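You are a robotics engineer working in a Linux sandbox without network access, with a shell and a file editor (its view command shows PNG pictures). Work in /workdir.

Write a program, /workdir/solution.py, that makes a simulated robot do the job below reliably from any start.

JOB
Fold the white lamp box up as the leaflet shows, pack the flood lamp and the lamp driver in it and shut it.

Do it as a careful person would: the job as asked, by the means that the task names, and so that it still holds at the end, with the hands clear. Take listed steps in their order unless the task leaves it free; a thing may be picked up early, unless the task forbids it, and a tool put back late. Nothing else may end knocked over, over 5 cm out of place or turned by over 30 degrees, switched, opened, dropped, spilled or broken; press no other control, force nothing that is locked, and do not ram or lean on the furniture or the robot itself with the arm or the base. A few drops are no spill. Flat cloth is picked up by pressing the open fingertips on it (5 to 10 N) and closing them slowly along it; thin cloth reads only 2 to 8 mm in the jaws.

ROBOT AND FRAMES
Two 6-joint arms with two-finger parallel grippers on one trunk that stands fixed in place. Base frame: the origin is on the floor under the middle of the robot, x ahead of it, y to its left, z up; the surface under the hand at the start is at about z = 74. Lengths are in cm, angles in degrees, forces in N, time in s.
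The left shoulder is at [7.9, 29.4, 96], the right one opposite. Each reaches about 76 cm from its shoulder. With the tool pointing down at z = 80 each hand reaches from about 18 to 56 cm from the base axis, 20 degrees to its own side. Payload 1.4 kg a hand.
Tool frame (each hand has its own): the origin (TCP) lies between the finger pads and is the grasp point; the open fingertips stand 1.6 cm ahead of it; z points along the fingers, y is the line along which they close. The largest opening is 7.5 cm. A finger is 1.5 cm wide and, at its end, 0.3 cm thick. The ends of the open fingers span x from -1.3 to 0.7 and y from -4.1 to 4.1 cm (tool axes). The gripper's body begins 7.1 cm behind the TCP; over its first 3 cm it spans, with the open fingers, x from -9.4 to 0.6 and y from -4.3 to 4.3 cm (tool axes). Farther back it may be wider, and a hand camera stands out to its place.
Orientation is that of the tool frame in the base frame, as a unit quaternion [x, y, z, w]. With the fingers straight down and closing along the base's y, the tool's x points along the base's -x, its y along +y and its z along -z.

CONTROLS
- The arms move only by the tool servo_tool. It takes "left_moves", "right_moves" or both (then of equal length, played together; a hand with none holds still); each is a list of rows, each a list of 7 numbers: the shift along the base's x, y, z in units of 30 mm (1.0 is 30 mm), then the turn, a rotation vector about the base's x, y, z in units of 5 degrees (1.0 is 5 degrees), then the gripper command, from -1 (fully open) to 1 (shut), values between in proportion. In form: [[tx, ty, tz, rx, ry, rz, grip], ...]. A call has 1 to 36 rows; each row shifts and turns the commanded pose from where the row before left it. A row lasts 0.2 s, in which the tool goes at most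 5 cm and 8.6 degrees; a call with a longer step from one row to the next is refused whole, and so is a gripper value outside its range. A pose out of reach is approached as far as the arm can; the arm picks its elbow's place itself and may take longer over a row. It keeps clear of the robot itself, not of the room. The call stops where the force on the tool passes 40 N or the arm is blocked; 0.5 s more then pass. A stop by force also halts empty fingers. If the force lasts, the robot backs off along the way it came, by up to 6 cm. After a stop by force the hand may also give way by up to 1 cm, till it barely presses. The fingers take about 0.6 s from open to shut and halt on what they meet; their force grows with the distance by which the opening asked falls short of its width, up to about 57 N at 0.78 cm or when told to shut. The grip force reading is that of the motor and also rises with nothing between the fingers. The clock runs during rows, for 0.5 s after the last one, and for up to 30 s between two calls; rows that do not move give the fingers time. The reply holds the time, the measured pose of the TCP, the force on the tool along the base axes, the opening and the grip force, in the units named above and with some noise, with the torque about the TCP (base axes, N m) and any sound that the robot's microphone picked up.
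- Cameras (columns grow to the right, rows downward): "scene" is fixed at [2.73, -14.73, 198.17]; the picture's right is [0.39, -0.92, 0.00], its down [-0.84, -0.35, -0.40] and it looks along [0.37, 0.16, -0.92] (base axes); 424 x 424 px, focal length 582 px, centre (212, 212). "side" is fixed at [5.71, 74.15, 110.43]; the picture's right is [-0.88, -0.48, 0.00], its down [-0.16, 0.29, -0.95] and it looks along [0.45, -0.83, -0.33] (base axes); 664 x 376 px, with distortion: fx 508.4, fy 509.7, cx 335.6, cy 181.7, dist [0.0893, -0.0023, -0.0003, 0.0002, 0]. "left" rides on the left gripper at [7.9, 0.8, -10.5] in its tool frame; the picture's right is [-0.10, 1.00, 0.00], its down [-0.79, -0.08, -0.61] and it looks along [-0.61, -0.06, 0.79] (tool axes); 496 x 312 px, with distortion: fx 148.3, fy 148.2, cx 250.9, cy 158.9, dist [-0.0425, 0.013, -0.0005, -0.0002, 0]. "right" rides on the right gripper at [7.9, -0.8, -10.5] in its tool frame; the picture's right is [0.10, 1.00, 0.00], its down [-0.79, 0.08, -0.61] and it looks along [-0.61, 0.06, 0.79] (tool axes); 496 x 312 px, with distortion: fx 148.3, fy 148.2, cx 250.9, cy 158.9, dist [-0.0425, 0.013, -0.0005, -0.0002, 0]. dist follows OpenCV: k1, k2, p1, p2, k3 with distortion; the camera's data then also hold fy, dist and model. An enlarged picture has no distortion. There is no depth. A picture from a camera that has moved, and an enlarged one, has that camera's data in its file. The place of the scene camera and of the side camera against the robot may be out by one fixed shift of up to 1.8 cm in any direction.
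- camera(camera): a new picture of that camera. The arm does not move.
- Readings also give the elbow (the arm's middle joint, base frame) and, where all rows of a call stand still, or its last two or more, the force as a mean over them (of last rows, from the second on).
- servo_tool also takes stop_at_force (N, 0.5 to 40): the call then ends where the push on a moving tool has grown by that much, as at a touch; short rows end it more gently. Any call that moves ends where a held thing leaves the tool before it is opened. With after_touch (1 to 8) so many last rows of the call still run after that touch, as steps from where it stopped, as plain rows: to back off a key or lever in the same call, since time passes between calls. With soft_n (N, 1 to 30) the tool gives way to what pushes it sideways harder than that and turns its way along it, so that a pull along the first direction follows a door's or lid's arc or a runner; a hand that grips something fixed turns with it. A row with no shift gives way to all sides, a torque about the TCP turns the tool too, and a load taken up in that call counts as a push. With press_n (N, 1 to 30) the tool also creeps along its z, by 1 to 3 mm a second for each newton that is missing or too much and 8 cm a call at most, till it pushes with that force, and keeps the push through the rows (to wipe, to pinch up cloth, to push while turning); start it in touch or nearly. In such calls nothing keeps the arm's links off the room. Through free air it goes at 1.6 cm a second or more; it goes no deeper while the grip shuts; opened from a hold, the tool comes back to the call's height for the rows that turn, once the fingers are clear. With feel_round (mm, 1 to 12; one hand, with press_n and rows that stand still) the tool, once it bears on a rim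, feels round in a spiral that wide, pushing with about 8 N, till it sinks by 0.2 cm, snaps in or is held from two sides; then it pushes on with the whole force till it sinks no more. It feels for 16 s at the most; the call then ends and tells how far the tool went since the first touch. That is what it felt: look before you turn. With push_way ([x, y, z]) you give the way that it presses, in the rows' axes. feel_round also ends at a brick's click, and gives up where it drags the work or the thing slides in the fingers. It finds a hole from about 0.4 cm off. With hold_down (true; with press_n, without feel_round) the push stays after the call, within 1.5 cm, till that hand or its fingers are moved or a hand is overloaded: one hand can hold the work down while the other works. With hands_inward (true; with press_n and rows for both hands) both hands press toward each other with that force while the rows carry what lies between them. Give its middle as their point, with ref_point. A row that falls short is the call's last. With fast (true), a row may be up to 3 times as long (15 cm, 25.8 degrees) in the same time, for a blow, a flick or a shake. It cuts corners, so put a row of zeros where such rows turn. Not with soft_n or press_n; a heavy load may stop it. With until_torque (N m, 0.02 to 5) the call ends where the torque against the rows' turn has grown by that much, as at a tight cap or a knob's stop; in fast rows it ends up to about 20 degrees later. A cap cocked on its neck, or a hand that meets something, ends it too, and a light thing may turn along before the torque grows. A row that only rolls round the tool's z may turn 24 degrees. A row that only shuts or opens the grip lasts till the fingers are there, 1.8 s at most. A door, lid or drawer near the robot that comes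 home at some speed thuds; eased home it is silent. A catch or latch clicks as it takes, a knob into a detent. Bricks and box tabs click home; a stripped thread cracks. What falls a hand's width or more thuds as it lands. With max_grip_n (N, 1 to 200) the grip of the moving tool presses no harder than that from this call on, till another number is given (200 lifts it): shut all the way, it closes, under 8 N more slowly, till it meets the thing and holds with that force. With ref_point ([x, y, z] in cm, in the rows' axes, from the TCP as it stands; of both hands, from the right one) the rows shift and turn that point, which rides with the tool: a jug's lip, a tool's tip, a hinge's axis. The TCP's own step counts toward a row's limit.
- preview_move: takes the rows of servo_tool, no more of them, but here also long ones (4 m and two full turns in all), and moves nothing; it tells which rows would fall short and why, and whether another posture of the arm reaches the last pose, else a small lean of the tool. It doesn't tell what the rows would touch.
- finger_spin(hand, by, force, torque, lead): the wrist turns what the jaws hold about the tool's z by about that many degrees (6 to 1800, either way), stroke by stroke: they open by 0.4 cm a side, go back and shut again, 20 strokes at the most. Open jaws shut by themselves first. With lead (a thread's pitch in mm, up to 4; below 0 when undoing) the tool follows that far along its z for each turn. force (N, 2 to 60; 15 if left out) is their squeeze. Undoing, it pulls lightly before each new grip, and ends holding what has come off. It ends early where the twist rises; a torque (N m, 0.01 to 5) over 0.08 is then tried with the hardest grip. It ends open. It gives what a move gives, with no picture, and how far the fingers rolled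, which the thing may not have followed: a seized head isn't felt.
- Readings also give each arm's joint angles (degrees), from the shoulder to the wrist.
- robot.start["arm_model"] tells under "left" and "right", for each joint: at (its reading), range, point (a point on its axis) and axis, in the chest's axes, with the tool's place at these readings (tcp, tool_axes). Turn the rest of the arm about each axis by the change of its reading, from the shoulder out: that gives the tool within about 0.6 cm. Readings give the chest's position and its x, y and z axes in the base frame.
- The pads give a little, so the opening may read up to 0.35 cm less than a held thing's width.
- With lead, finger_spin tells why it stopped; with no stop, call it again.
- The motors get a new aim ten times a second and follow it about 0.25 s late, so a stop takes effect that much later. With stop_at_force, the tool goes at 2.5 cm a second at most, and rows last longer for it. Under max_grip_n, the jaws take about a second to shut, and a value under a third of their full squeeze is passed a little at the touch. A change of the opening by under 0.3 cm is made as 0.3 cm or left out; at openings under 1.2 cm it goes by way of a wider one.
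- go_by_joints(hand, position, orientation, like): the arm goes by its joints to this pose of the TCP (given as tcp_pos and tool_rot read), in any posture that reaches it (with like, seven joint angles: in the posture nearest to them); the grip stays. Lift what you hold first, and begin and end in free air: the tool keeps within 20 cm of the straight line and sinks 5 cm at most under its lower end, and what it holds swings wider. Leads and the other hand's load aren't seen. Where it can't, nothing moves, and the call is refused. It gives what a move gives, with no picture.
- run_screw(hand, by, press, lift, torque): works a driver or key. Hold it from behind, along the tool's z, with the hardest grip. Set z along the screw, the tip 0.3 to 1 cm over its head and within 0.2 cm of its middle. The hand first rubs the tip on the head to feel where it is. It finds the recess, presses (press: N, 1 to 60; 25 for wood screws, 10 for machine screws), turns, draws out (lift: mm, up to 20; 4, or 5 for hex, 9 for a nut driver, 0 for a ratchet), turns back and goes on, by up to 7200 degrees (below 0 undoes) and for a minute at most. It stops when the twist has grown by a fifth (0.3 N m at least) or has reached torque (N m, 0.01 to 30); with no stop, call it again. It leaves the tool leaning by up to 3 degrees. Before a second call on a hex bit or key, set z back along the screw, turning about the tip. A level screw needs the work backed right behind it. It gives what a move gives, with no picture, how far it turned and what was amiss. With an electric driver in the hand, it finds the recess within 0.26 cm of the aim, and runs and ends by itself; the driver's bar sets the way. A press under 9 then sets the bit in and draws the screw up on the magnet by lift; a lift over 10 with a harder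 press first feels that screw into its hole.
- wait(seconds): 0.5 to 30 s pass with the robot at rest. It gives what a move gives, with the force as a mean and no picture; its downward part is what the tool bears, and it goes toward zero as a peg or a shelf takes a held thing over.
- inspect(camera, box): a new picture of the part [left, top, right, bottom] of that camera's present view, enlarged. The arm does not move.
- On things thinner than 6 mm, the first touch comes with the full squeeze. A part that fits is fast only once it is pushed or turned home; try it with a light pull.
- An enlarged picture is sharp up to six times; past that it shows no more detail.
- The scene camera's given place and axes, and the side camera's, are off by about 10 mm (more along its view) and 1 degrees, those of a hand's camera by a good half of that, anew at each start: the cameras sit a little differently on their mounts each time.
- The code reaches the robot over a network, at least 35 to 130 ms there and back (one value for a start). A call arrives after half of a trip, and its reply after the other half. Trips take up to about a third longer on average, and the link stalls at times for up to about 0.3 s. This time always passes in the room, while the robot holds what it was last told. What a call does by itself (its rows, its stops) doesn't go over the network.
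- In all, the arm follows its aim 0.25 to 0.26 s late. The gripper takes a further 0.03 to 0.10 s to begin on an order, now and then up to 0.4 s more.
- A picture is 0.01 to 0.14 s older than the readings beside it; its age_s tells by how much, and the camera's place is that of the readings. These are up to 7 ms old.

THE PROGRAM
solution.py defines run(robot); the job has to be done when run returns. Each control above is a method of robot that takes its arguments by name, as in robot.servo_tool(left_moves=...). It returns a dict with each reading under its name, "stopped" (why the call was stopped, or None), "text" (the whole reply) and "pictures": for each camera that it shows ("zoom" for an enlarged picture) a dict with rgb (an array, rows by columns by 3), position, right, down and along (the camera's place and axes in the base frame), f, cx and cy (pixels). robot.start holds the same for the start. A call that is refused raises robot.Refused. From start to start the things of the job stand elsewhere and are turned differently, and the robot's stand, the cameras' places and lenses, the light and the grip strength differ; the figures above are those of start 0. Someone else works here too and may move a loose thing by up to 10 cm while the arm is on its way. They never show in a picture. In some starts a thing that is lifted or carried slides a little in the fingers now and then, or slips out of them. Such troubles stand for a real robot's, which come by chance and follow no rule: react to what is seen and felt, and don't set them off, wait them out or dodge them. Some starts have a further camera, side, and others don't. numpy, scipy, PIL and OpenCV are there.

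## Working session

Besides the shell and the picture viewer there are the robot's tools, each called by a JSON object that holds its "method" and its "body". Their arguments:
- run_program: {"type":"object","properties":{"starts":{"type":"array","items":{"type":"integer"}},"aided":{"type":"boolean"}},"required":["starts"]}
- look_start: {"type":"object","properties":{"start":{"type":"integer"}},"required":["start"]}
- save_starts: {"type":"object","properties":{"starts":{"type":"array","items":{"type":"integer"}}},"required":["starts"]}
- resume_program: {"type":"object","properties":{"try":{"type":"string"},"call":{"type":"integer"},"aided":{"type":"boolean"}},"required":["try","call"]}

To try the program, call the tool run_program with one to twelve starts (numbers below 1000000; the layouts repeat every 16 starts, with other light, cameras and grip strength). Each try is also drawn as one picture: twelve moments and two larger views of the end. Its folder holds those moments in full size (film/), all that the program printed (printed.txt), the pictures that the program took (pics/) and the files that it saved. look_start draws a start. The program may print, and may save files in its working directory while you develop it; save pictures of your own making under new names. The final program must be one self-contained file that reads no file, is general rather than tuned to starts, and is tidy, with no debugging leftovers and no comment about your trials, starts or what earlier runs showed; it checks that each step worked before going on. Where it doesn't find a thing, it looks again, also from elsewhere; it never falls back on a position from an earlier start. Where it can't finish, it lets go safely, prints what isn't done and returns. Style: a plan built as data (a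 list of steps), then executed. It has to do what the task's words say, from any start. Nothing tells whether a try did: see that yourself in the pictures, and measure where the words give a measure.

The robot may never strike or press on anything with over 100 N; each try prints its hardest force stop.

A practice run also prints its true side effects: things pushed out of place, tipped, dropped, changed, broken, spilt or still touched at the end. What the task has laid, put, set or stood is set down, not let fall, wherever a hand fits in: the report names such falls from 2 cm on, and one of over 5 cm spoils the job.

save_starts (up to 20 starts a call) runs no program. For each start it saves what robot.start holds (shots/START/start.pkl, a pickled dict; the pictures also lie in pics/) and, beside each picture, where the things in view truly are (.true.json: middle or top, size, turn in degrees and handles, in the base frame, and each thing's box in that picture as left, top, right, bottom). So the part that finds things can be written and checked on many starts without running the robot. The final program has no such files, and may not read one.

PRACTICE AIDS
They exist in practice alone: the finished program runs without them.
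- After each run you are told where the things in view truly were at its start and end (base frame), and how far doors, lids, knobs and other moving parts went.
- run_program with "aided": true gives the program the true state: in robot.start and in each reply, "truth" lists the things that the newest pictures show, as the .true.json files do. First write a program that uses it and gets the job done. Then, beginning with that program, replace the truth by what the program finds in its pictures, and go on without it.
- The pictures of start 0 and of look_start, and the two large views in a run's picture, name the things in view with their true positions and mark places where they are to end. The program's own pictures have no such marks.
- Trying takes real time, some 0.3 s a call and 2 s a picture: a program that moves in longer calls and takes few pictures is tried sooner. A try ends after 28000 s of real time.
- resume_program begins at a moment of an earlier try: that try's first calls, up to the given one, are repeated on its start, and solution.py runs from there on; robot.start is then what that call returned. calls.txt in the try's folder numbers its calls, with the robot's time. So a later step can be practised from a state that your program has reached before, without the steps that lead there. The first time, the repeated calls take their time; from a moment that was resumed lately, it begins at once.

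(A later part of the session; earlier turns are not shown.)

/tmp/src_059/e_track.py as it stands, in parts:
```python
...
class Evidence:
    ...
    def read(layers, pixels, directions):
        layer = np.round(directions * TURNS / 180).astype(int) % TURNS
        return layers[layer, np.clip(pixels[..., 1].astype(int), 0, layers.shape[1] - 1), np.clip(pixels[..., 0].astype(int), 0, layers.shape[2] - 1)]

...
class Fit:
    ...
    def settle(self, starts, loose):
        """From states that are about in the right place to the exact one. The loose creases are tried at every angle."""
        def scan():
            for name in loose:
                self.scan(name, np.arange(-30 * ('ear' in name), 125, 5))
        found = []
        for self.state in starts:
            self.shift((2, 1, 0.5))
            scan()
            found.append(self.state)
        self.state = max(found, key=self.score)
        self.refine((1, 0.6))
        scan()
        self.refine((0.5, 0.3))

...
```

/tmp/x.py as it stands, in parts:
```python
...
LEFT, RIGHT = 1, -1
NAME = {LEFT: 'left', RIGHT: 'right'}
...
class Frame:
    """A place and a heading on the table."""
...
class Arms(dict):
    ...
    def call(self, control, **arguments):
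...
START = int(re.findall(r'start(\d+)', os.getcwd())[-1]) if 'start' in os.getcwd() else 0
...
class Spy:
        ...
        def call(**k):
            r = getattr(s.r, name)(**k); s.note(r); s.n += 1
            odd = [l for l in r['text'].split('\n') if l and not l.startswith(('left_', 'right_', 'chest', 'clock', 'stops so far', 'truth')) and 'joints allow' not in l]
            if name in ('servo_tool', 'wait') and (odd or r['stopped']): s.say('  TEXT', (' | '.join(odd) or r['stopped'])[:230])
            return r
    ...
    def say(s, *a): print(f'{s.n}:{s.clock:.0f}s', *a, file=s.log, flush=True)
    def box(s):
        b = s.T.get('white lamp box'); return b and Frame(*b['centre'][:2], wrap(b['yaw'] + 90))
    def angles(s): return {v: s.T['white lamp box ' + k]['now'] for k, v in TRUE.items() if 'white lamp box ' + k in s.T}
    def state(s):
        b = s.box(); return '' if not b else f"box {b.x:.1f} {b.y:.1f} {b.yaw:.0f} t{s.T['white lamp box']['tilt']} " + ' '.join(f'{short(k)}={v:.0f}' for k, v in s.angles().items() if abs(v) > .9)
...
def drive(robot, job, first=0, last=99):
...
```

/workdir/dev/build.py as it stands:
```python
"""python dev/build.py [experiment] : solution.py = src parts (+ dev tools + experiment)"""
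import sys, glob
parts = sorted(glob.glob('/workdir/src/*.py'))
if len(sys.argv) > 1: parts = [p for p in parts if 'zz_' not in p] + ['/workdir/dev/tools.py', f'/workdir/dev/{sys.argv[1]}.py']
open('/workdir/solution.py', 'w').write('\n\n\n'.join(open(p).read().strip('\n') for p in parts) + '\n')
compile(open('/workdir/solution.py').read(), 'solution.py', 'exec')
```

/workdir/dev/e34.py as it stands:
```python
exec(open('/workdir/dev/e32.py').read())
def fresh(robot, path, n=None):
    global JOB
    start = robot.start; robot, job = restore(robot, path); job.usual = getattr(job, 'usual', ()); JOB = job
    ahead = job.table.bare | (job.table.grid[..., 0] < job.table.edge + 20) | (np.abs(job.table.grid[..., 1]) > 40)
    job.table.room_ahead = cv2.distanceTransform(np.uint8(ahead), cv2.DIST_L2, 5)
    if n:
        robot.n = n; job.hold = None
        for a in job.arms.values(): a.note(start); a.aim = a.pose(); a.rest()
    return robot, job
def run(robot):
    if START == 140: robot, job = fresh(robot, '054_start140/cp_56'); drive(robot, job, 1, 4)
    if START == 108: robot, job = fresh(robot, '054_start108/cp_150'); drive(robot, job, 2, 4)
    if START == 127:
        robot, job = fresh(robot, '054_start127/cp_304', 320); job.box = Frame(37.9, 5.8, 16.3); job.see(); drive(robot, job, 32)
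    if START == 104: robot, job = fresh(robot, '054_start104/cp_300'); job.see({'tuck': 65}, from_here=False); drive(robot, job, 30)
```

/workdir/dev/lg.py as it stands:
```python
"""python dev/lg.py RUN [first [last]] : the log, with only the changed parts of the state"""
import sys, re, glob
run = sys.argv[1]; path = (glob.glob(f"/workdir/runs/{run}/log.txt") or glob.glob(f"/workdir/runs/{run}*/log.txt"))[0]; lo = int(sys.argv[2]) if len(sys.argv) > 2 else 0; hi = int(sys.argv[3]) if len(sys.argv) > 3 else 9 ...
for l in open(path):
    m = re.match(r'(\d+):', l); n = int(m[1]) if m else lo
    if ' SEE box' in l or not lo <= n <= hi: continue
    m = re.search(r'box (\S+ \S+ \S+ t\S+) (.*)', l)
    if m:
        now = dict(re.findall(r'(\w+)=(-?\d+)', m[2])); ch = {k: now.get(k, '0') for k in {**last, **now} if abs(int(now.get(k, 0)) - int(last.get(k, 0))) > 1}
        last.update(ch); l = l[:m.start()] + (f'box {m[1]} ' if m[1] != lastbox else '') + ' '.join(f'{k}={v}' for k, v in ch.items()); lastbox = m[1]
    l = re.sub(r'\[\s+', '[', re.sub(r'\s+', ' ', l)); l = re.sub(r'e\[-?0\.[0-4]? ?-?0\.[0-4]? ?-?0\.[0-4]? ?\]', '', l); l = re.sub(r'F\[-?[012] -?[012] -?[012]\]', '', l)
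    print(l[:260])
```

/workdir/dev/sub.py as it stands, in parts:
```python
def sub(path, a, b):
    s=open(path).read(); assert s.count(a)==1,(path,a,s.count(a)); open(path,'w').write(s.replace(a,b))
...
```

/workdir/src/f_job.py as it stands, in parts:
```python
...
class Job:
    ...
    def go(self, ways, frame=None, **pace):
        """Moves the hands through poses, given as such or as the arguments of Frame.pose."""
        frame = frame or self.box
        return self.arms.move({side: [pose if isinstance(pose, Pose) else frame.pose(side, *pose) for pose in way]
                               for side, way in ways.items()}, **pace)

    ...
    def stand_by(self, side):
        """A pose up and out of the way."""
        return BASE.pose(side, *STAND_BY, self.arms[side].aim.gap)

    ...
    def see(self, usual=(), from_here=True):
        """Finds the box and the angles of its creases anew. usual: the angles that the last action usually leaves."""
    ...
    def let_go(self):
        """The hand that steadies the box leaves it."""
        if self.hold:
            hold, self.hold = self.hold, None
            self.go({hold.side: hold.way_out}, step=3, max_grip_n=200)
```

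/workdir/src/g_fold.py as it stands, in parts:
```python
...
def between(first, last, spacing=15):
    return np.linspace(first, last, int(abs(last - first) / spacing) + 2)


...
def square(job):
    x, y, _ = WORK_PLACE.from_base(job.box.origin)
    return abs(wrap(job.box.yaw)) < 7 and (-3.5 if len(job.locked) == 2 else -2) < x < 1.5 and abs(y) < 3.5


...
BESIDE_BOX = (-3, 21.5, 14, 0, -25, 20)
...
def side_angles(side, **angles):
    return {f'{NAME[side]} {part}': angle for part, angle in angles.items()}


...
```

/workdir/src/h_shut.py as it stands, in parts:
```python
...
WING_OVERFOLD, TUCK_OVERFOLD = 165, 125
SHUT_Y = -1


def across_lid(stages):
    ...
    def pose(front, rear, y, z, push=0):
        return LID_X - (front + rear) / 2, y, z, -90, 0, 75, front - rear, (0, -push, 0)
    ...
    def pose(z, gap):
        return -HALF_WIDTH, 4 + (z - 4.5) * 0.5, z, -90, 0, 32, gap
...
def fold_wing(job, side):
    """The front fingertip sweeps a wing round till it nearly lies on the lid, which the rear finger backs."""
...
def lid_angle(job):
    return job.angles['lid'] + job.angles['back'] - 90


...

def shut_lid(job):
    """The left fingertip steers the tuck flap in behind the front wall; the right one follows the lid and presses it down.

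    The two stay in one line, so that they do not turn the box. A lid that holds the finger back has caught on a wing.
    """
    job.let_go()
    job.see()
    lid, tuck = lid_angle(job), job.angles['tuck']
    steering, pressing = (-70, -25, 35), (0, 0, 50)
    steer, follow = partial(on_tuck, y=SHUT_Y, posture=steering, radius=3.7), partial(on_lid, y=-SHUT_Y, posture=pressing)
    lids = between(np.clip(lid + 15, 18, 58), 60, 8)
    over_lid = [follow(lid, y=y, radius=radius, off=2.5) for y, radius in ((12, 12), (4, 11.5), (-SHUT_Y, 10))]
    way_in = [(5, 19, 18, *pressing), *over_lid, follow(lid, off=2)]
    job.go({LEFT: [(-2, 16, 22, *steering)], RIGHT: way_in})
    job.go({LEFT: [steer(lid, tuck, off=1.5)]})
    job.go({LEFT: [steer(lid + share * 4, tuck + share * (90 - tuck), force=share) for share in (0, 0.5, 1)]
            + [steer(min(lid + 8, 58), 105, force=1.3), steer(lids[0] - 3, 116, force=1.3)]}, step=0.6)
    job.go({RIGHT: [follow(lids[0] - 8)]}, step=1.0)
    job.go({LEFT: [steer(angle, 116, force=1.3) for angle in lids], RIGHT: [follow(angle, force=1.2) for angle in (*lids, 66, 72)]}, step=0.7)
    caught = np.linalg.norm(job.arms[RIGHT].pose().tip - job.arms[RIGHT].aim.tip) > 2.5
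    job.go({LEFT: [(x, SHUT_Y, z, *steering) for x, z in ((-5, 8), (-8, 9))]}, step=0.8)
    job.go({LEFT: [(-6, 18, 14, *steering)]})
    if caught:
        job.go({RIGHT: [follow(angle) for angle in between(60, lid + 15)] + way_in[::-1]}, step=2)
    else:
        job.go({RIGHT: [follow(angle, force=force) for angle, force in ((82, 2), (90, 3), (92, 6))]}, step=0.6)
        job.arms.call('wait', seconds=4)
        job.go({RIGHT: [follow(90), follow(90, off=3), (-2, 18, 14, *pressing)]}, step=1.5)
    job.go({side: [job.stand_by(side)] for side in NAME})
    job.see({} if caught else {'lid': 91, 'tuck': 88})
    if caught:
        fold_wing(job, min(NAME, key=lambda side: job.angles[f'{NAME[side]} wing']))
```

```bash
cd /workdir; cat > /tmp/ed.py <<'EOF'
exec(open('dev/sub.py').read())
sub('src/e_track.py', """            found.append(self.state)
        return max(found, key=self.score)

    def shares""", """            found.append(self.state)
        return max((state for state in found if abs(state[2] - start[2]) < 80), key=self.score, default=start)

    def shares""")
s = open('src/h_shut.py').read()
i = s.index('def shut_lid')
s = s[:i] + '''def shut_lid(job):
    """The left fingertip steers the tuck flap in behind the front wall; the right one follows the lid and presses it down.

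    The two stay in one line, so that they do not turn the box. A lid that holds the finger back has caught on a wing.
    """
    job.let_go()
    job.see(AJAR)
    lid, tuck = lid_angle(job), job.angles['tuck']
    steering, pressing = (-70, -25, 35), (0, 0, 50)
    steer, follow = partial(on_tuck, y=SHUT_Y, posture=steering, radius=3.7), partial(on_lid, y=-SHUT_Y, posture=pressing)
    lids = between(np.clip(lid + 15, 18, 58), 60, 8)
    over_lid = [follow(lid, y=y, radius=radius, off=2.5) for y, radius in ((12, 12), (4, 11.5), (-SHUT_Y, 10))]
    way_in = [(5, 19, 18, *pressing), *over_lid, follow(lid, off=2)]
    job.go({LEFT: [(-2, 16, 22, *steering)], RIGHT: way_in})
    job.go({LEFT: [steer(lid, tuck, off=1.5)]})
    job.go({LEFT: [steer(lid + share * 4, tuck + share * (90 - tuck), force=share) for share in (0, 0.5, 1)]
            + [steer(min(lid + 8, 58), 105, force=1.3), steer(lids[0] - 3, 116, force=1.3)]}, step=0.6)
    job.go({RIGHT: [follow(lids[0] - 8)]}, step=1.0)
    job.go({LEFT: [steer(angle, 116, force=1.3) for angle in lids], RIGHT: [follow(angle, force=1.2) for angle in (*lids, 66, 72)]}, step=0.7)
    caught = np.linalg.norm(job.arms[RIGHT].pose().tip - job.arms[RIGHT].aim.tip) > 2.5
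    if caught:
        job.go({RIGHT: [follow(angle) for angle in between(60, lid + 15)] + way_in[::-1]}, step=2)
    job.go({LEFT: [(x, SHUT_Y, z, *steering) for x, z in ((-5, 8), (-8, 9))]}, step=0.8)
    job.go({LEFT: [(-6, 18, 14, *steering)]})
    if not caught:
        job.go({RIGHT: [follow(angle, force=force) for angle, force in ((82, 2), (90, 3), (92, 6))]}, step=0.6)
        job.arms.call('wait', seconds=4)
        job.go({RIGHT: [follow(90), follow(90, off=3), (-2, 18, 14, *pressing)]}, step=1.5)
    job.go({side: [job.stand_by(side)] for side in NAME})
    job.see(AJAR if caught else SHUT)
    if caught and square(job):
        fold_wing(job, min(NAME, key=lambda side: job.angles[f'{NAME[side]} wing']))
'''
s = s.replace("SHUT_Y = -1\n", "SHUT_Y = -1\nAJAR, SHUT = {'lid': 8, 'tuck': 65}, {'lid': 91, 'tuck': 88}\n")
open('src/h_shut.py','w').write(s)
EOF
python /tmp/ed.py
cat > dev/e35.py <<'EOF'
exec(open('/workdir/dev/e34.py').read())
def run(robot):
    if START == 300: robot, job = fresh(robot, '060_start300/cp_322'); robot.say('DO direct'); shut_lid(job); drive(robot, job, 32)
    if START == 205:
        robot, job = fresh(robot, '060_start205/cp_133', 186); job.box = Frame(40, -0.5, -2)
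        job.go({LEFT: [(-0.7, 3.9, 5, -85, -14, 26), (-1.7, 5.6, 13, -85, -14, 26), BESIDE_BOX]}, step=3)
        job.angles.update({'right outer': 49, 'right top': 52, 'right inner': 40})
        job.see(side_angles(RIGHT, outer=90, top=90, inner=90)); drive(robot, job, 18, 20)
EOF
python dev/build.py e35
```

```text
(no output)
```

{"method": "resume_program", "body": {"try": "060_start300", "call": 322, "aided": true}}

```text
start 300: the program ran to its end; ended at 689 s after 42 calls; force stops 0; side effects: none; picture: runs/068_start300/film.png
truly, at the start (base frame, cm): white lamp box middle [27.2, -3.7, 74.1], turned -135.0 degrees; flood lamp middle [20.9, 25.4, 75.2], turned -16.0 degrees; white lamp box inside top [27.5, -4.0, 74.2], turned -135.0 degrees; lamp driver middle [24.5, -43.1, 74.9], turned 148.0 degrees; white lamp box left front ear middle [28.9, 9.5, 74.1], turned to -0.0 degrees (shut 90.0, open 0.0); white lamp box left outer wall middle [35.4, 4.6, 74.1], turned to -0.0 degrees (shut 90.0, open 0.0); white lamp box left wall top middle [37.8, 7.0, 74.1], turned to -0.0 degrees (shut 90.0, open 0.0); white lamp box left inner wall middle [40.1, 9.3, 74.1], turned to -0.0 degrees (shut 90.0, open 0.0); white lamp box left back ear middle [40.4, -1.8, 74.1], turned to 0.0 degrees (shut 90.0, open 0.0); white lamp box front wall middle [21.4, 2.0, 74.1], turned to 0.0 degrees (shut 90.0, open 0.0); white lamp box right lid wing middle [31.8, -22.3, 74.1], turned to 0.0 degrees (shut 90.0, open 0.0); white lamp box back wall middle [33.1, -9.5, 74.1], turned to -0.0 degrees (shut 90.0, open 0.0); white lamp box right back ear middle [25.5, -16.9, 74.1], turned to 0.0 degrees (shut 90.0, open 0.0); white lamp box lid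 middle [38.8, -15.1, 74.1], turned to -0.0 degrees (shut 90.0, open 0.0); white lamp box left lid wing middle [45.9, -8.0, 74.1], turned to 0.0 degrees (shut 90.0, open 0.0); white lamp box tuck flap middle [44.3, -20.6, 74.1], turned to -0.0 degrees (shut 90.0, open 0.0)
truly, at the end (base frame, cm): lamp driver middle [39.1, -3.7, 75.1], turned -179.0 degrees; white lamp box right wall top middle [39.7, -8.6, 80.3], turned to 93.3 degrees (shut 90.0, open 0.0); white lamp box left wall top middle [40.1, 8.1, 80.3], turned to 95.5 degrees (shut 90.0, open 0.0); white lamp box right outer wall middle [39.7, -8.9, 77.2], turned to 89.6 degrees (shut 90.0, open 0.0); white lamp box right lid wing middle [39.7, -8.1, 77.8], turned to 89.1 degrees (shut 90.0, open 0.0); white lamp box right inner wall middle [39.7, -8.4, 77.2], turned to 86.0 degrees (shut 90.0, open 0.0); white lamp box left outer wall middle [40.1, 8.3, 77.2], turned to 89.6 degrees (shut 90.0, open 0.0); white lamp box left lid wing middle [40.1, 7.5, 77.8], turned to 89.3 degrees (shut 90.0, open 0.0); white lamp box left inner wall middle [40.1, 7.8, 77.2], turned to 83.8 degrees (shut 90.0, open 0.0); white lamp box right back ear middle [42.5, -8.7, 77.0], turned to 89.5 degrees (shut 90.0, open 0.0); white lamp box lid middle [39.9, -0.3, 80.1], turned to 91.2 degrees (shut 90.0, open 0.0); white lamp box front wall middle [34.7, -0.2, 77.2], turned to 89.2 degrees (shut 90.0, open 0.0); white lamp box tuck flap middle [34.9, -0.2, 77.1], turned to 88.4 degrees (shut 90.0, open 0.0); white lamp box back wall middle [44.9, -0.4, 77.2], turned to 91.2 degrees (shut 90.0, open 0.0); red plug middle [32.2, 54.6, 74.6], turned -90.0 degrees; red lead middle [22.9, 56.9, 74.3]
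truly, parts that move: white lamp box left front ear turns from 90 (shut) to 0 (open) degrees: -0 at the start, -0 to 89.5 on the way, 89.5 at the end; white lamp box left outer wall turns from 90 (shut) to 0 (open) degrees: -0 at the start, -0 to 89.6 on the way, 89.6 at the end; white lamp box left wall top turns from 90 (shut) to 0 (open) degrees: -0 at the start, -0 to 97.4 on the way, 95.5 at the end; white lamp box left inner wall turns from 90 (shut) to 0 (open) degrees: -0 at the start, -0 to 89.1 on the way, 83.8 at the end; white lamp box left back ear turns from 90 (shut) to 0 (open) degrees: 0 at the start, 0 to 89.5 on the way, 89.5 at the end; white lamp box front wall turns from 90 (shut) to 0 (open) degrees: 0 at the start, 0 to 89.7 on the way, 89.2 at the end; white lamp box right lid wing turns from 90 (shut) to 0 (open) degrees: 0 at the start, 0 to 89.7 on the way, 89.1 at the end; white lamp box back wall turns from 90 (shut) to 0 (open) degrees: -0 at the start, -0 to 91.3 on the way, 91.2 at the end
```

{"method": "resume_program", "body": {"try": "059_start205", "call": 186, "aided": true}}

```text
start 205: the program ran to its end; ended at 460 s after 44 calls; force stops 0; side effects: sales box is still touched; picture: runs/069_start205/film.png
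truly, at the start (base frame, cm): white lamp box middle [43.1, -17.1, 74.1], turned -166.0 degrees; flood lamp middle [36.1, 21.7, 75.2], turned 57.0 degrees; white lamp box inside top [43.2, -17.5, 74.2], turned -166.0 degrees; lamp driver middle [56.2, -45.1, 74.9], turned -107.0 degrees; white lamp box right outer wall middle [31.8, -19.9, 74.1], turned to -0.0 degrees (shut 90.0, open 0.0); white lamp box right wall top middle [28.6, -20.7, 74.1], turned to -0.0 degrees (shut 90.0, open 0.0); white lamp box right back ear middle [34.8, -27.4, 74.1], turned to 0.0 degrees (shut 90.0, open 0.0); white lamp box right inner wall middle [25.4, -21.5, 74.1], turned to -0.0 degrees (shut 90.0, open 0.0); white lamp box right front ear middle [30.9, -11.8, 74.1], turned to -0.0 degrees (shut 90.0, open 0.0); white lamp box right lid wing middle [37.3, -35.4, 74.1], turned to 0.0 degrees (shut 90.0, open 0.0); white lamp box back wall middle [45.1, -25.1, 74.1], turned to -0.0 degrees (shut 90.0, open 0.0); white lamp box front wall middle [41.2, -9.2, 74.1], turned to 0.0 degrees (shut 90.0, open 0.0); white lamp box lid middle [47.1, -32.9, 74.1], turned to -0.0 degrees (shut 90.0, open 0.0); white lamp box left front ear middle [51.5, -6.8, 74.1], turned to -0.0 degrees (shut 90.0, open 0.0); white lamp box tuck flap middle [48.9, -40.4, 74.1], turned to -0.0 degrees (shut 90.0, open 0.0); white lamp box left back ear middle [55.3, -22.3, 74.1], turned to 0.0 degrees (shut 90.0, open 0.0)
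truly, at the end (base frame, cm): white lamp box middle [41.0, -0.6, 74.1], turned -90.0 degrees; flood lamp middle [42.0, 32.3, 75.2], turned 91.0 degrees; white lamp box inside top [41.4, -0.6, 74.2], turned -90.0 degrees; lamp driver middle [36.9, -46.6, 74.9], turned 178.0 degrees; white lamp box left front ear middle [37.9, 8.1, 77.1], turned to 81.2 degrees (shut 90.0, open 0.0); white lamp box left back ear middle [43.9, 7.5, 77.1], turned to 95.2 degrees (shut 90.0, open 0.0); white lamp box front wall middle [35.8, -0.6, 77.2], turned to 88.0 degrees (shut 90.0, open 0.0); white lamp box left outer wall middle [40.9, 11.1, 74.1], turned to 0.1 degrees (shut 90.0, open 0.0); white lamp box back wall middle [46.2, -0.6, 77.2], turned to 88.0 degrees (shut 90.0, open 0.0); white lamp box left wall top middle [40.9, 14.4, 74.1], turned to -0.0 degrees (shut 90.0, open 0.0); white lamp box lid middle [46.5, -0.6, 85.3], turned to 0.0 degrees (shut 90.0, open 0.0); white lamp box right inner wall middle [41.0, -8.7, 77.2], turned to 83.7 degrees (shut 90.0, open 0.0); white lamp box left lid wing middle [46.4, 9.5, 85.4], turned to 0.2 degrees (shut 90.0, open 0.0); white lamp box right outer wall middle [41.0, -9.2, 77.2], turned to 89.6 degrees (shut 90.0, open 0.0); white lamp box right back ear middle [44.0, -9.0, 77.1], turned to 89.4 degrees (shut 90.0, open 0.0); white lamp box right wall top middle [41.0, -9.0, 80.3], turned to 96.7 degrees (shut 90.0, open 0.0)
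truly, parts that move: white lamp box right outer wall turns from 90 (shut) to 0 (open) degrees: -0 at the start, -0 to 91.1 on the way, 89.6 at the end; white lamp box right wall top turns from 90 (shut) to 0 (open) degrees: -0 at the start, -0 to 128 on the way, 96.7 at the end; white lamp box right back ear turns from 90 (shut) to 0 (open) degrees: 0 at the start, 0 to 97 on the way, 89.4 at the end; white lamp box right inner wall turns from 90 (shut) to 0 (open) degrees: -0 at the start, -0 to 107.8 on the way, 83.7 at the end; white lamp box right front ear turns from 90 (shut) to 0 (open) degrees: -0 at the start, -0 to 101.8 on the way, 89.4 at the end; white lamp box right lid wing turns from 90 (shut) to 0 (open) degrees: 0 at the start, -0.1 to 0 on the way, -0.1 at the end; white lamp box back wall turns from 90 (shut) to 0 (open) degrees: -0 at the start, -0 to 88 on the way, 88 at the end; white lamp box front wall turns from 90 (shut) to 0 (open) degrees: 0 at the start, 0 to 90.4 on the way, 88 at the end
```

```bash
cd /workdir; python dev/lg.py 068_start300 | cut -c1-200; echo; python dev/lg.py 069_start205 | cut -c1-200
```

```text
322:0s DO direct 
323:596s l[-5.1 19.4 15.2] box 39.7 -0.2 0 t0 front=90 back=90 tuck=63 lfe=90 lbe=90 lw=79 lo=90 lt=90 li=89 rfe=90 rbe=90 rw=90 ro=90 rt=94 ri=86
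325:596s SAW (38.8,0.0,-0.7) err -0.3 0.4 -0.6 0.000/0.77 
326:602s l[-1.6 16. 22. ] r[7.1 -0.9 13.5] 
327:603s l[2.5 -1.4 19.7] 
328:607s l[0.5 -1.1 14.5]e[1.1 -0.1 0.7]F[0 1 3] tuck=113 lid=10
329:608s r[4.6 -1.2 13.6]F[3 -1 -1] 
330:612s l[-3.3 -1.3 8.2]e[0.9 -0.3 0.6] r[2.1 -0.4 11.6]e[4. 0.5 2.5]F[5 -1 7] box 39.6 -0.2 0 t5 tuck=121 lt=97 li=83 lid=24
331:617s r[4.9 -19.1 17.9] box 39.6 -0.2 0 t0 tuck=70 lid=10
332:618s l[-8.1 -0.7 8.6] 
333:620s l[-5.7 18.2 14. ] 
334:623s l[-6.8 23.9 15.9] r[-6.4 -24. 16. ] 
336:623s SAW (38.7,-0.1,-0.3) err -0.3 0.2 -0.2 0.000/0.77 
337:630s r[-5.1 -6.2 9.2]F[-3 -2 0] l[1.9 20.9 15. ] box 39.7 -0.2 0 t0 tuck=78 lid=6
338:631s r[-5.3 -4.1 4.4] tuck=94 lid=4
339:634s r[-5. -4. 4.3]F[0 -1 3] box 39.8 -0.2 -1 t0 tuck=70 lid=7
341:634s SAW (38.7,-0.1,-0.9) err -0.5 0.3 0.3 0.001/0.61 
342:637s l[7.6 15.7 9.9]e[-0. 0.2 -0.6] 
343:638s l[7.5 11. 9.7] 
344:644s l[4.9 4.7 9.9] box 39.9 -0.3 -1 t0 lw=160
345:648s l[2.2 21. 15.3] 
346:652s l[-3.2 21.5 13.9] 
348:652s SAW (38.7,-0.3,-1.1) err -0.6 0.1 0.1 lw-73 0.003/0.70 
348:652s DO 32 shut the lid 
349:656s r[-4.3 -19.1 14.8] tuck=68 lw=89
351:656s SAW (38.6,-0.5,-1.5) err -0.7 -0.0 -0.4 0.000/0.74 
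352:663s l[-2.3 16. 21.8] r[6.2 -0.7 13.6] 
353:664s l[0.8 -1.7 19.2]e[0.1 -0.7 0.2] 
354:667s l[-0.4 -1.1 13.8]e[0.8 -0.2 0.5]F[1 1 3] tuck=110 lid=18
355:668s r[3.8 -1. 13.7] 
356:672s l[-4.1 -1. 7.5] r[-1.4 -1.1 9.4]e[0.5 -0.1 0.3] tuck=107 lid=66
357:674s l[-8.4 -0.5 8.6]e[-0.4 0.5 -0.4] tuck=105 lid=68
358:676s l[-6. 18.5 14.1]e[-0. 0.5 0.1] 
359:678s r[-2.4 -1.5 5.9]e[-0. -0.5 -0.6]F[0 1 7] tuck=88 lid=91
361:686s r[-1.9 -18. 14.1] 
362:689s l[-7. 24.4 15.9] r[-6. -23.5 16. ] 
364:689s SAW (38.7,-0.3,-1.6) err -0.6 0.1 -0.4 0.000/0.83 
364:689s CP after 32 
364:689s ALL DONE 

187:373s l[-10.6 25.6 8.8]e[-7.4 4.4 -5.2] box 39.4 1.3 0 t0 front=73 back=79 tuck=3 lfe=81 lbe=95 rfe=87 rbe=88 ro=20 rt=75 ri=4
189:373s SAW (38.2,1.6,0.1) err 0.0 -0.0 -0.6 0.000/0.88 
189:373s DO 18 stand the right side wall up 
192:382s l[-1.5 4.2 4.8]e[-0.5 0.6 -0.2] r[-2.6 -21.2 14.2] 
193:383s l[-0.7 4. 0.8] 
194:385s l[-0.9 4.1 -0.1]F[1 -3 13] 
196:385s SAW (38.1,1.6,0.4) err -0.1 0.1 -0.3 0.000/0.83 
197:391s r[-2.8 -8.8 3.7]e[-0.3 -0.1 -0.5]F[0 -3 0] rfe=97 rbe=92 ro=89 rt=72
199:399s r[-2.2 -22.6 12.1] rbe=88 ro=91 rt=70
201:399s SAW (37.9,1.6,-0.0) err -0.2 0.1 -0.7 rfe-6 ro-44 ri+5 0.000/0.81 
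201:399s DO 18 set the box square before the robot 
202:406s l[-3.3 21.4 13.9]e[-0.5 -0. -0.1] ro=49
203:410s r[-6.2 -3.3 7.6]e[-0.3 -0.5 -0.4] l[-3.9 32.3 16.2] 
204:413s r[-5.7 -2.7 3.7]F[-1 0 3] box 39.2 1.3 0 t0 front=88
205:417s r[-3.1 -4.5 9.3] box 41.0 -0.7 0 t0 
206:420s r[-4.1 -17.8 12.9] l[-5.8 22.5 15.9] 
208:420s SAW (39.7,-0.3,0.7) err -0.1 0.1 0.0 0.000/0.80 
208:420s DO 18 roll the right side wall over the ears 
209:425s l[-1.3 3.7 4.5]e[-0.3 0.1 -0.5] r[-2.7 -21.5 14.1] 
210:427s l[-0.5 3.8 1. ] 
211:429s l[-0.9 4.1 -0.1]F[2 -3 12] 
213:429s SAW (39.6,-0.3,0.6) err -0.2 0.1 -0.0 0.000/0.79 
214:433s r[-1.6 -14.6 7.7] box 41.0 -0.6 0 t0 
215:435s r[-1.3 -7.6 5. ] ro=85 rt=79 ri=6
216:439s r[-1.5 -7.8 3. ] rfe=93 rbe=92 ro=90 rt=73 ri=94
217:441s TEXT stopped in row 3 (right hand): the held thing left the tool; the commanded pose is now the measured one 
218:442s l[-0.8 4.1 -0.1]F[1 -1 15] back=81 rfe=90 rbe=90 ri=108
219:443s r[-1.3 -8.3 3.1] 
220:445s r[-1.3 -8.3 3.1] 
221:447s r[-1.8 -8.4 2.7]F[2 1 13] 
222:448s r[-2. -8.5 2.5]e[-0.3 -0.1 -0.5]F[3 2 14] 
223:450s r[-2.2 -8.5 2.3]e[-0.5 -0.1 -0.7]F[4 3 20] rt=79 ri=102
224:451s r[-2.4 -8.6 1.8]e[-0.7 -0.3 -1.2]F[3 1 23] rt=87 ri=94
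225:452s TEXT heard: click 
225:452s r[-2.5 -8.7 1.6]e[-0.8 -0.3 -1.4]F[2 2 27] back=83 ri=92
227:456s r[-1.6 -8.4 3. ] back=88 rt=97 ri=84
228:460s r[-2.9 -21.8 14. ] 
230:460s SAW (39.4,-0.2,0.3) err -0.3 0.1 -0.4 0.000/0.81 
230:460s CP after 18 
230:460s ALL DONE 
```

```bash
cd /workdir; python dev/build.py e32; cp -r src /tmp/src_070
```

```text
(no output)
```

{"method": "run_program", "body": {"starts": [212,213,214,215,216,217,218,219,220,221,222,223], "aided": true}}

```text
start 212: the program ran to its end; ended at 670 s after 331 calls; force stops 1, the hardest at 40 N; side effects: none; picture: runs/070_start212/film.png
truly, at the start (base frame, cm): white lamp box middle [48.8, -4.7, 74.1], turned 88.0 degrees; flood lamp middle [42.3, 21.8, 75.2], turned -126.0 degrees; white lamp box inside top [48.4, -4.7, 74.2], turned 88.0 degrees; lamp driver middle [29.7, -39.1, 74.9], turned -69.0 degrees; white lamp box left lid wing middle [32.0, -14.1, 74.1], turned to 0.0 degrees (shut 90.0, open 0.0); red lead middle [27.9, 56.9, 74.3]; red plug middle [37.2, 54.6, 74.6], turned -90.0 degrees; white lamp box left back ear middle [40.3, -15.0, 74.1], turned to 0.0 degrees (shut 90.0, open 0.0); white lamp box lid middle [32.5, -4.1, 74.1], turned to -0.0 degrees (shut 90.0, open 0.0); white lamp box tuck flap middle [24.8, -3.7, 74.1], turned to -0.0 degrees (shut 90.0, open 0.0); red plug middle [37.2, 59.3, 74.6], turned -90.0 degrees; white lamp box back wall middle [40.6, -4.4, 74.1], turned to -0.0 degrees (shut 90.0, open 0.0); white lamp box left outer wall middle [48.3, -16.4, 74.1], turned to -0.0 degrees (shut 90.0, open 0.0); white lamp box left wall top middle [48.2, -19.8, 74.1], turned to -0.0 degrees (shut 90.0, open 0.0); white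 lamp box left inner wall middle [48.0, -23.0, 74.1], turned to -0.0 degrees (shut 90.0, open 0.0); white lamp box right lid wing middle [32.9, 6.0, 74.1], turned to 0.0 degrees (shut 90.0, open 0.0)
truly, at the end (base frame, cm): white lamp box middle [39.9, 0.7, 74.1], turned -90.0 degrees; flood lamp middle [39.7, 3.2, 75.4], turned -92.0 degrees; white lamp box inside top [40.3, 0.7, 74.2], turned -90.0 degrees; lamp driver middle [39.8, -2.7, 75.1], turned 0.0 degrees; white lamp box left wall top middle [39.8, 9.1, 80.3], turned to 94.7 degrees (shut 90.0, open 0.0); white lamp box left front ear middle [36.9, 9.1, 77.1], turned to 89.5 degrees (shut 90.0, open 0.0); white lamp box right wall top middle [39.9, -7.7, 80.3], turned to 89.1 degrees (shut 90.0, open 0.0); white lamp box left outer wall middle [39.8, 9.3, 77.2], turned to 89.6 degrees (shut 90.0, open 0.0); white lamp box left lid wing middle [39.9, 8.5, 77.8], turned to 89.1 degrees (shut 90.0, open 0.0); white lamp box left inner wall middle [39.8, 8.8, 77.2], turned to 84.6 degrees (shut 90.0, open 0.0); white lamp box right front ear middle [37.0, -7.7, 77.1], turned to 89.5 degrees (shut 90.0, open 0.0); white lamp box right outer wall middle [39.9, -7.9, 77.2], turned to 89.6 degrees (shut 90.0, open 0.0); white lamp box left back ear middle [42.7, 9.1, 77.0], turned to 89.5 degrees (shut 90.0, open 0.0); white lamp box right lid wing middle [39.9, -7.1, 77.8], turned to 89.1 degrees (shut 90.0, open 0.0); white lamp box right inner wall middle [39.9, -7.4, 77.3], turned to 90.3 degrees (shut 90.0, open 0.0); white lamp box right back ear middle [42.7, -7.6, 77.0], turned to 89.5 degrees (shut 90.0, open 0.0)
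truly, parts that move: white lamp box left lid wing turns from 90 (shut) to 0 (open) degrees: 0 at the start, 0 to 159.3 on the way, 89.1 at the end; white lamp box left back ear turns from 90 (shut) to 0 (open) degrees: 0 at the start, -25.5 to 160.1 on the way, 89.5 at the end; white lamp box lid turns from 90 (shut) to 0 (open) degrees: -0 at the start, -2.7 to 91.2 on the way, 91.2 at the end; white lamp box tuck flap turns from 90 (shut) to 0 (open) degrees: -0 at the start, -0.5 to 122 on the way, 88.4 at the end; white lamp box back wall turns from 90 (shut) to 0 (open) degrees: -0 at the start, -0 to 151.4 on the way, 91.2 at the end; white lamp box left outer wall turns from 90 (shut) to 0 (open) degrees: -0 at the start, -0.1 to 90.4 on the way, 89.6 at the end; white lamp box left wall top turns from 90 (shut) to 0 (open) degrees: -0 at the start, -0.1 to 100.5 on the way, 94.7 at the end; white lamp box left inner wall turns from 90 (shut) to 0 (open) degrees: -0 at the start, -0 to 106.2 on the way, 84.6 at the end

start 213: the program ran to its end; ended at 609 s after 305 calls; force stops 2, the hardest at 40 N; side effects: none; picture: runs/070_start213/film.png
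truly, at the start (base frame, cm): white lamp box middle [37.8, -17.8, 74.1], turned -47.0 degrees; flood lamp middle [41.4, 29.4, 75.2], turned 81.0 degrees; white lamp box inside top [38.1, -17.5, 74.2], turned -47.0 degrees; lamp driver middle [54.8, -50.3, 74.9], turned -106.0 degrees; white lamp box front wall middle [31.8, -23.4, 74.1], turned to 0.0 degrees (shut 90.0, open 0.0); red lead middle [32.9, 56.9, 74.3]; white lamp box right front ear middle [39.1, -31.0, 74.1], turned to -0.0 degrees (shut 90.0, open 0.0); red plug middle [42.2, 54.6, 74.6], turned -90.0 degrees; white lamp box left front ear middle [24.7, -15.5, 74.1], turned to -0.0 degrees (shut 90.0, open 0.0); white lamp box right outer wall middle [45.8, -26.4, 74.1], turned to -0.0 degrees (shut 90.0, open 0.0); white lamp box left outer wall middle [29.9, -9.2, 74.1], turned to -0.0 degrees (shut 90.0, open 0.0); red plug middle [42.2, 59.3, 74.6], turned -90.0 degrees; white lamp box right wall top middle [48.0, -28.8, 74.1], turned to -0.0 degrees (shut 90.0, open 0.0); white lamp box left wall top middle [27.6, -6.8, 74.1], turned to -0.0 degrees (shut 90.0, open 0.0); white lamp box back wall middle [43.8, -12.2, 74.1], turned to -0.0 degrees (shut 90.0, open 0.0); white lamp box right inner wall middle [50.3, -31.2, 74.1], turned to -0.0 degrees (shut 90.0, open 0.0)
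truly, at the end (base frame, cm): white lamp box middle [39.4, 0.8, 74.1], turned -92.0 degrees; flood lamp middle [38.7, 3.4, 75.4], turned 89.0 degrees; white lamp box inside top [39.8, 0.8, 74.2], turned -92.0 degrees; lamp driver middle [38.5, -2.7, 75.1], turned 178.0 degrees; white lamp box left wall top middle [39.7, 9.2, 80.3], turned to 91.7 degrees (shut 90.0, open 0.0); white lamp box left front ear middle [36.8, 9.3, 77.1], turned to 89.5 degrees (shut 90.0, open 0.0); white lamp box left outer wall middle [39.7, 9.4, 77.2], turned to 89.6 degrees (shut 90.0, open 0.0); white lamp box left lid wing middle [39.7, 8.6, 77.8], turned to 89.1 degrees (shut 90.0, open 0.0); white lamp box left inner wall middle [39.7, 8.9, 77.3], turned to 87.6 degrees (shut 90.0, open 0.0); white lamp box right wall top middle [39.2, -7.5, 80.3], turned to 89.5 degrees (shut 90.0, open 0.0); white lamp box left back ear middle [42.5, 9.1, 77.0], turned to 89.5 degrees (shut 90.0, open 0.0); white lamp box right front ear middle [36.3, -7.4, 77.1], turned to 89.5 degrees (shut 90.0, open 0.0); white lamp box right outer wall middle [39.2, -7.8, 77.2], turned to 89.6 degrees (shut 90.0, open 0.0); white lamp box right lid wing middle [39.2, -6.9, 77.8], turned to 89.1 degrees (shut 90.0, open 0.0); white lamp box right inner wall middle [39.2, -7.2, 77.3], turned to 89.9 degrees (shut 90.0, open 0.0); white lamp box right back ear middle [42.0, -7.6, 77.0], turned to 89.5 degrees (shut 90.0, open 0.0)
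truly, parts that move: white lamp box front wall turns from 90 (shut) to 0 (open) degrees: 0 at the start, 0 to 153.3 on the way, 89.3 at the end; white lamp box right front ear turns from 90 (shut) to 0 (open) degrees: -0 at the start, -27.7 to 168.8 on the way, 89.5 at the end; white lamp box left front ear turns from 90 (shut) to 0 (open) degrees: -0 at the start, -27.7 to 168.8 on the way, 89.5 at the end; white lamp box right outer wall turns from 90 (shut) to 0 (open) degrees: -0 at the start, -0 to 90.4 on the way, 89.6 at the end; white lamp box left outer wall turns from 90 (shut) to 0 (open) degrees: -0 at the start, -0 to 90.4 on the way, 89.6 at the end; white lamp box right wall top turns from 90 (shut) to 0 (open) degrees: -0 at the start, -0 to 93 on the way, 89.5 at the end; white lamp box left wall top turns from 90 (shut) to 0 (open) degrees: -0 at the start, -0.4 to 100.4 on the way, 91.7 at the end; white lamp box back wall turns from 90 (shut) to 0 (open) degrees: -0 at the start, -0 to 153.2 on the way, 91.1 at the end

start 214: the program ran to its end; ended at 597 s after 301 calls; force stops 0; side effects: none; picture: runs/070_start214/film.png
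truly, at the start (base frame, cm): white lamp box middle [36.3, -8.8, 74.1], turned -78.0 degrees; flood lamp middle [45.5, 28.2, 75.2], turned -37.0 degrees; white lamp box inside top [36.7, -8.8, 74.2], turned -78.0 degrees; lamp driver middle [42.7, -39.7, 74.9], turned -148.0 degrees; white lamp box left inner wall middle [32.6, 9.1, 74.1], turned to -0.0 degrees (shut 90.0, open 0.0); white lamp box left wall top middle [33.3, 5.9, 74.1], turned to -0.0 degrees (shut 90.0, open 0.0); white lamp box left outer wall middle [33.9, 2.6, 74.1], turned to -0.0 degrees (shut 90.0, open 0.0); white lamp box left front ear middle [26.3, -0.1, 74.1], turned to -0.0 degrees (shut 90.0, open 0.0); white lamp box left back ear middle [42.0, 3.1, 74.1], turned to 0.0 degrees (shut 90.0, open 0.0); white lamp box right front ear middle [30.6, -20.8, 74.1], turned to -0.0 degrees (shut 90.0, open 0.0); white lamp box front wall middle [28.3, -10.5, 74.1], turned to 0.0 degrees (shut 90.0, open 0.0); white lamp box right outer wall middle [38.7, -20.3, 74.1], turned to -0.0 degrees (shut 90.0, open 0.0); white lamp box right wall top middle [39.3, -23.6, 74.1], turned to -0.0 degrees (shut 90.0, open 0.0); white lamp box left lid wing middle [50.3, 4.3, 74.1], turned to 0.0 degrees (shut 90.0, open 0.0); white lamp box right inner wall middle [40.0, -26.8, 74.1], turned to -0.0 degrees (shut 90.0, open 0.0); white lamp box back wall middle [44.3, -7.2, 74.1], turned to -0.0 degrees (shut 90.0, open 0.0)
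truly, at the end (base frame, cm): white lamp box middle [40.4, 0.8, 74.1], turned -91.0 degrees; flood lamp middle [40.0, 3.3, 75.4], turned -4.0 degrees; white lamp box inside top [40.8, 0.8, 74.2], turned -91.0 degrees; lamp driver middle [40.8, -2.8, 75.1], turned -179.0 degrees; white lamp box left wall top middle [40.6, 9.2, 80.3], turned to 93.0 degrees (shut 90.0, open 0.0); white lamp box left front ear middle [37.7, 9.3, 77.1], turned to 89.5 degrees (shut 90.0, open 0.0); white lamp box right wall top middle [40.2, -7.5, 80.3], turned to 88.1 degrees (shut 90.0, open 0.0); white lamp box left outer wall middle [40.6, 9.4, 77.2], turned to 89.6 degrees (shut 90.0, open 0.0); white lamp box left lid wing middle [40.6, 8.6, 77.8], turned to 89.2 degrees (shut 90.0, open 0.0); white lamp box left inner wall middle [40.6, 8.9, 77.3], turned to 86.4 degrees (shut 90.0, open 0.0); white lamp box right front ear middle [37.3, -7.4, 77.1], turned to 89.5 degrees (shut 90.0, open 0.0); white lamp box right outer wall middle [40.2, -7.8, 77.2], turned to 89.6 degrees (shut 90.0, open 0.0); white lamp box right lid wing middle [40.2, -6.9, 77.8], turned to 89.1 degrees (shut 90.0, open 0.0); white lamp box right inner wall middle [40.2, -7.2, 77.3], turned to 91.2 degrees (shut 90.0, open 0.0); white lamp box left back ear middle [43.4, 9.1, 77.0], turned to 89.5 degrees (shut 90.0, open 0.0); white lamp box right back ear middle [43.0, -7.6, 77.0], turned to 89.5 degrees (shut 90.0, open 0.0)
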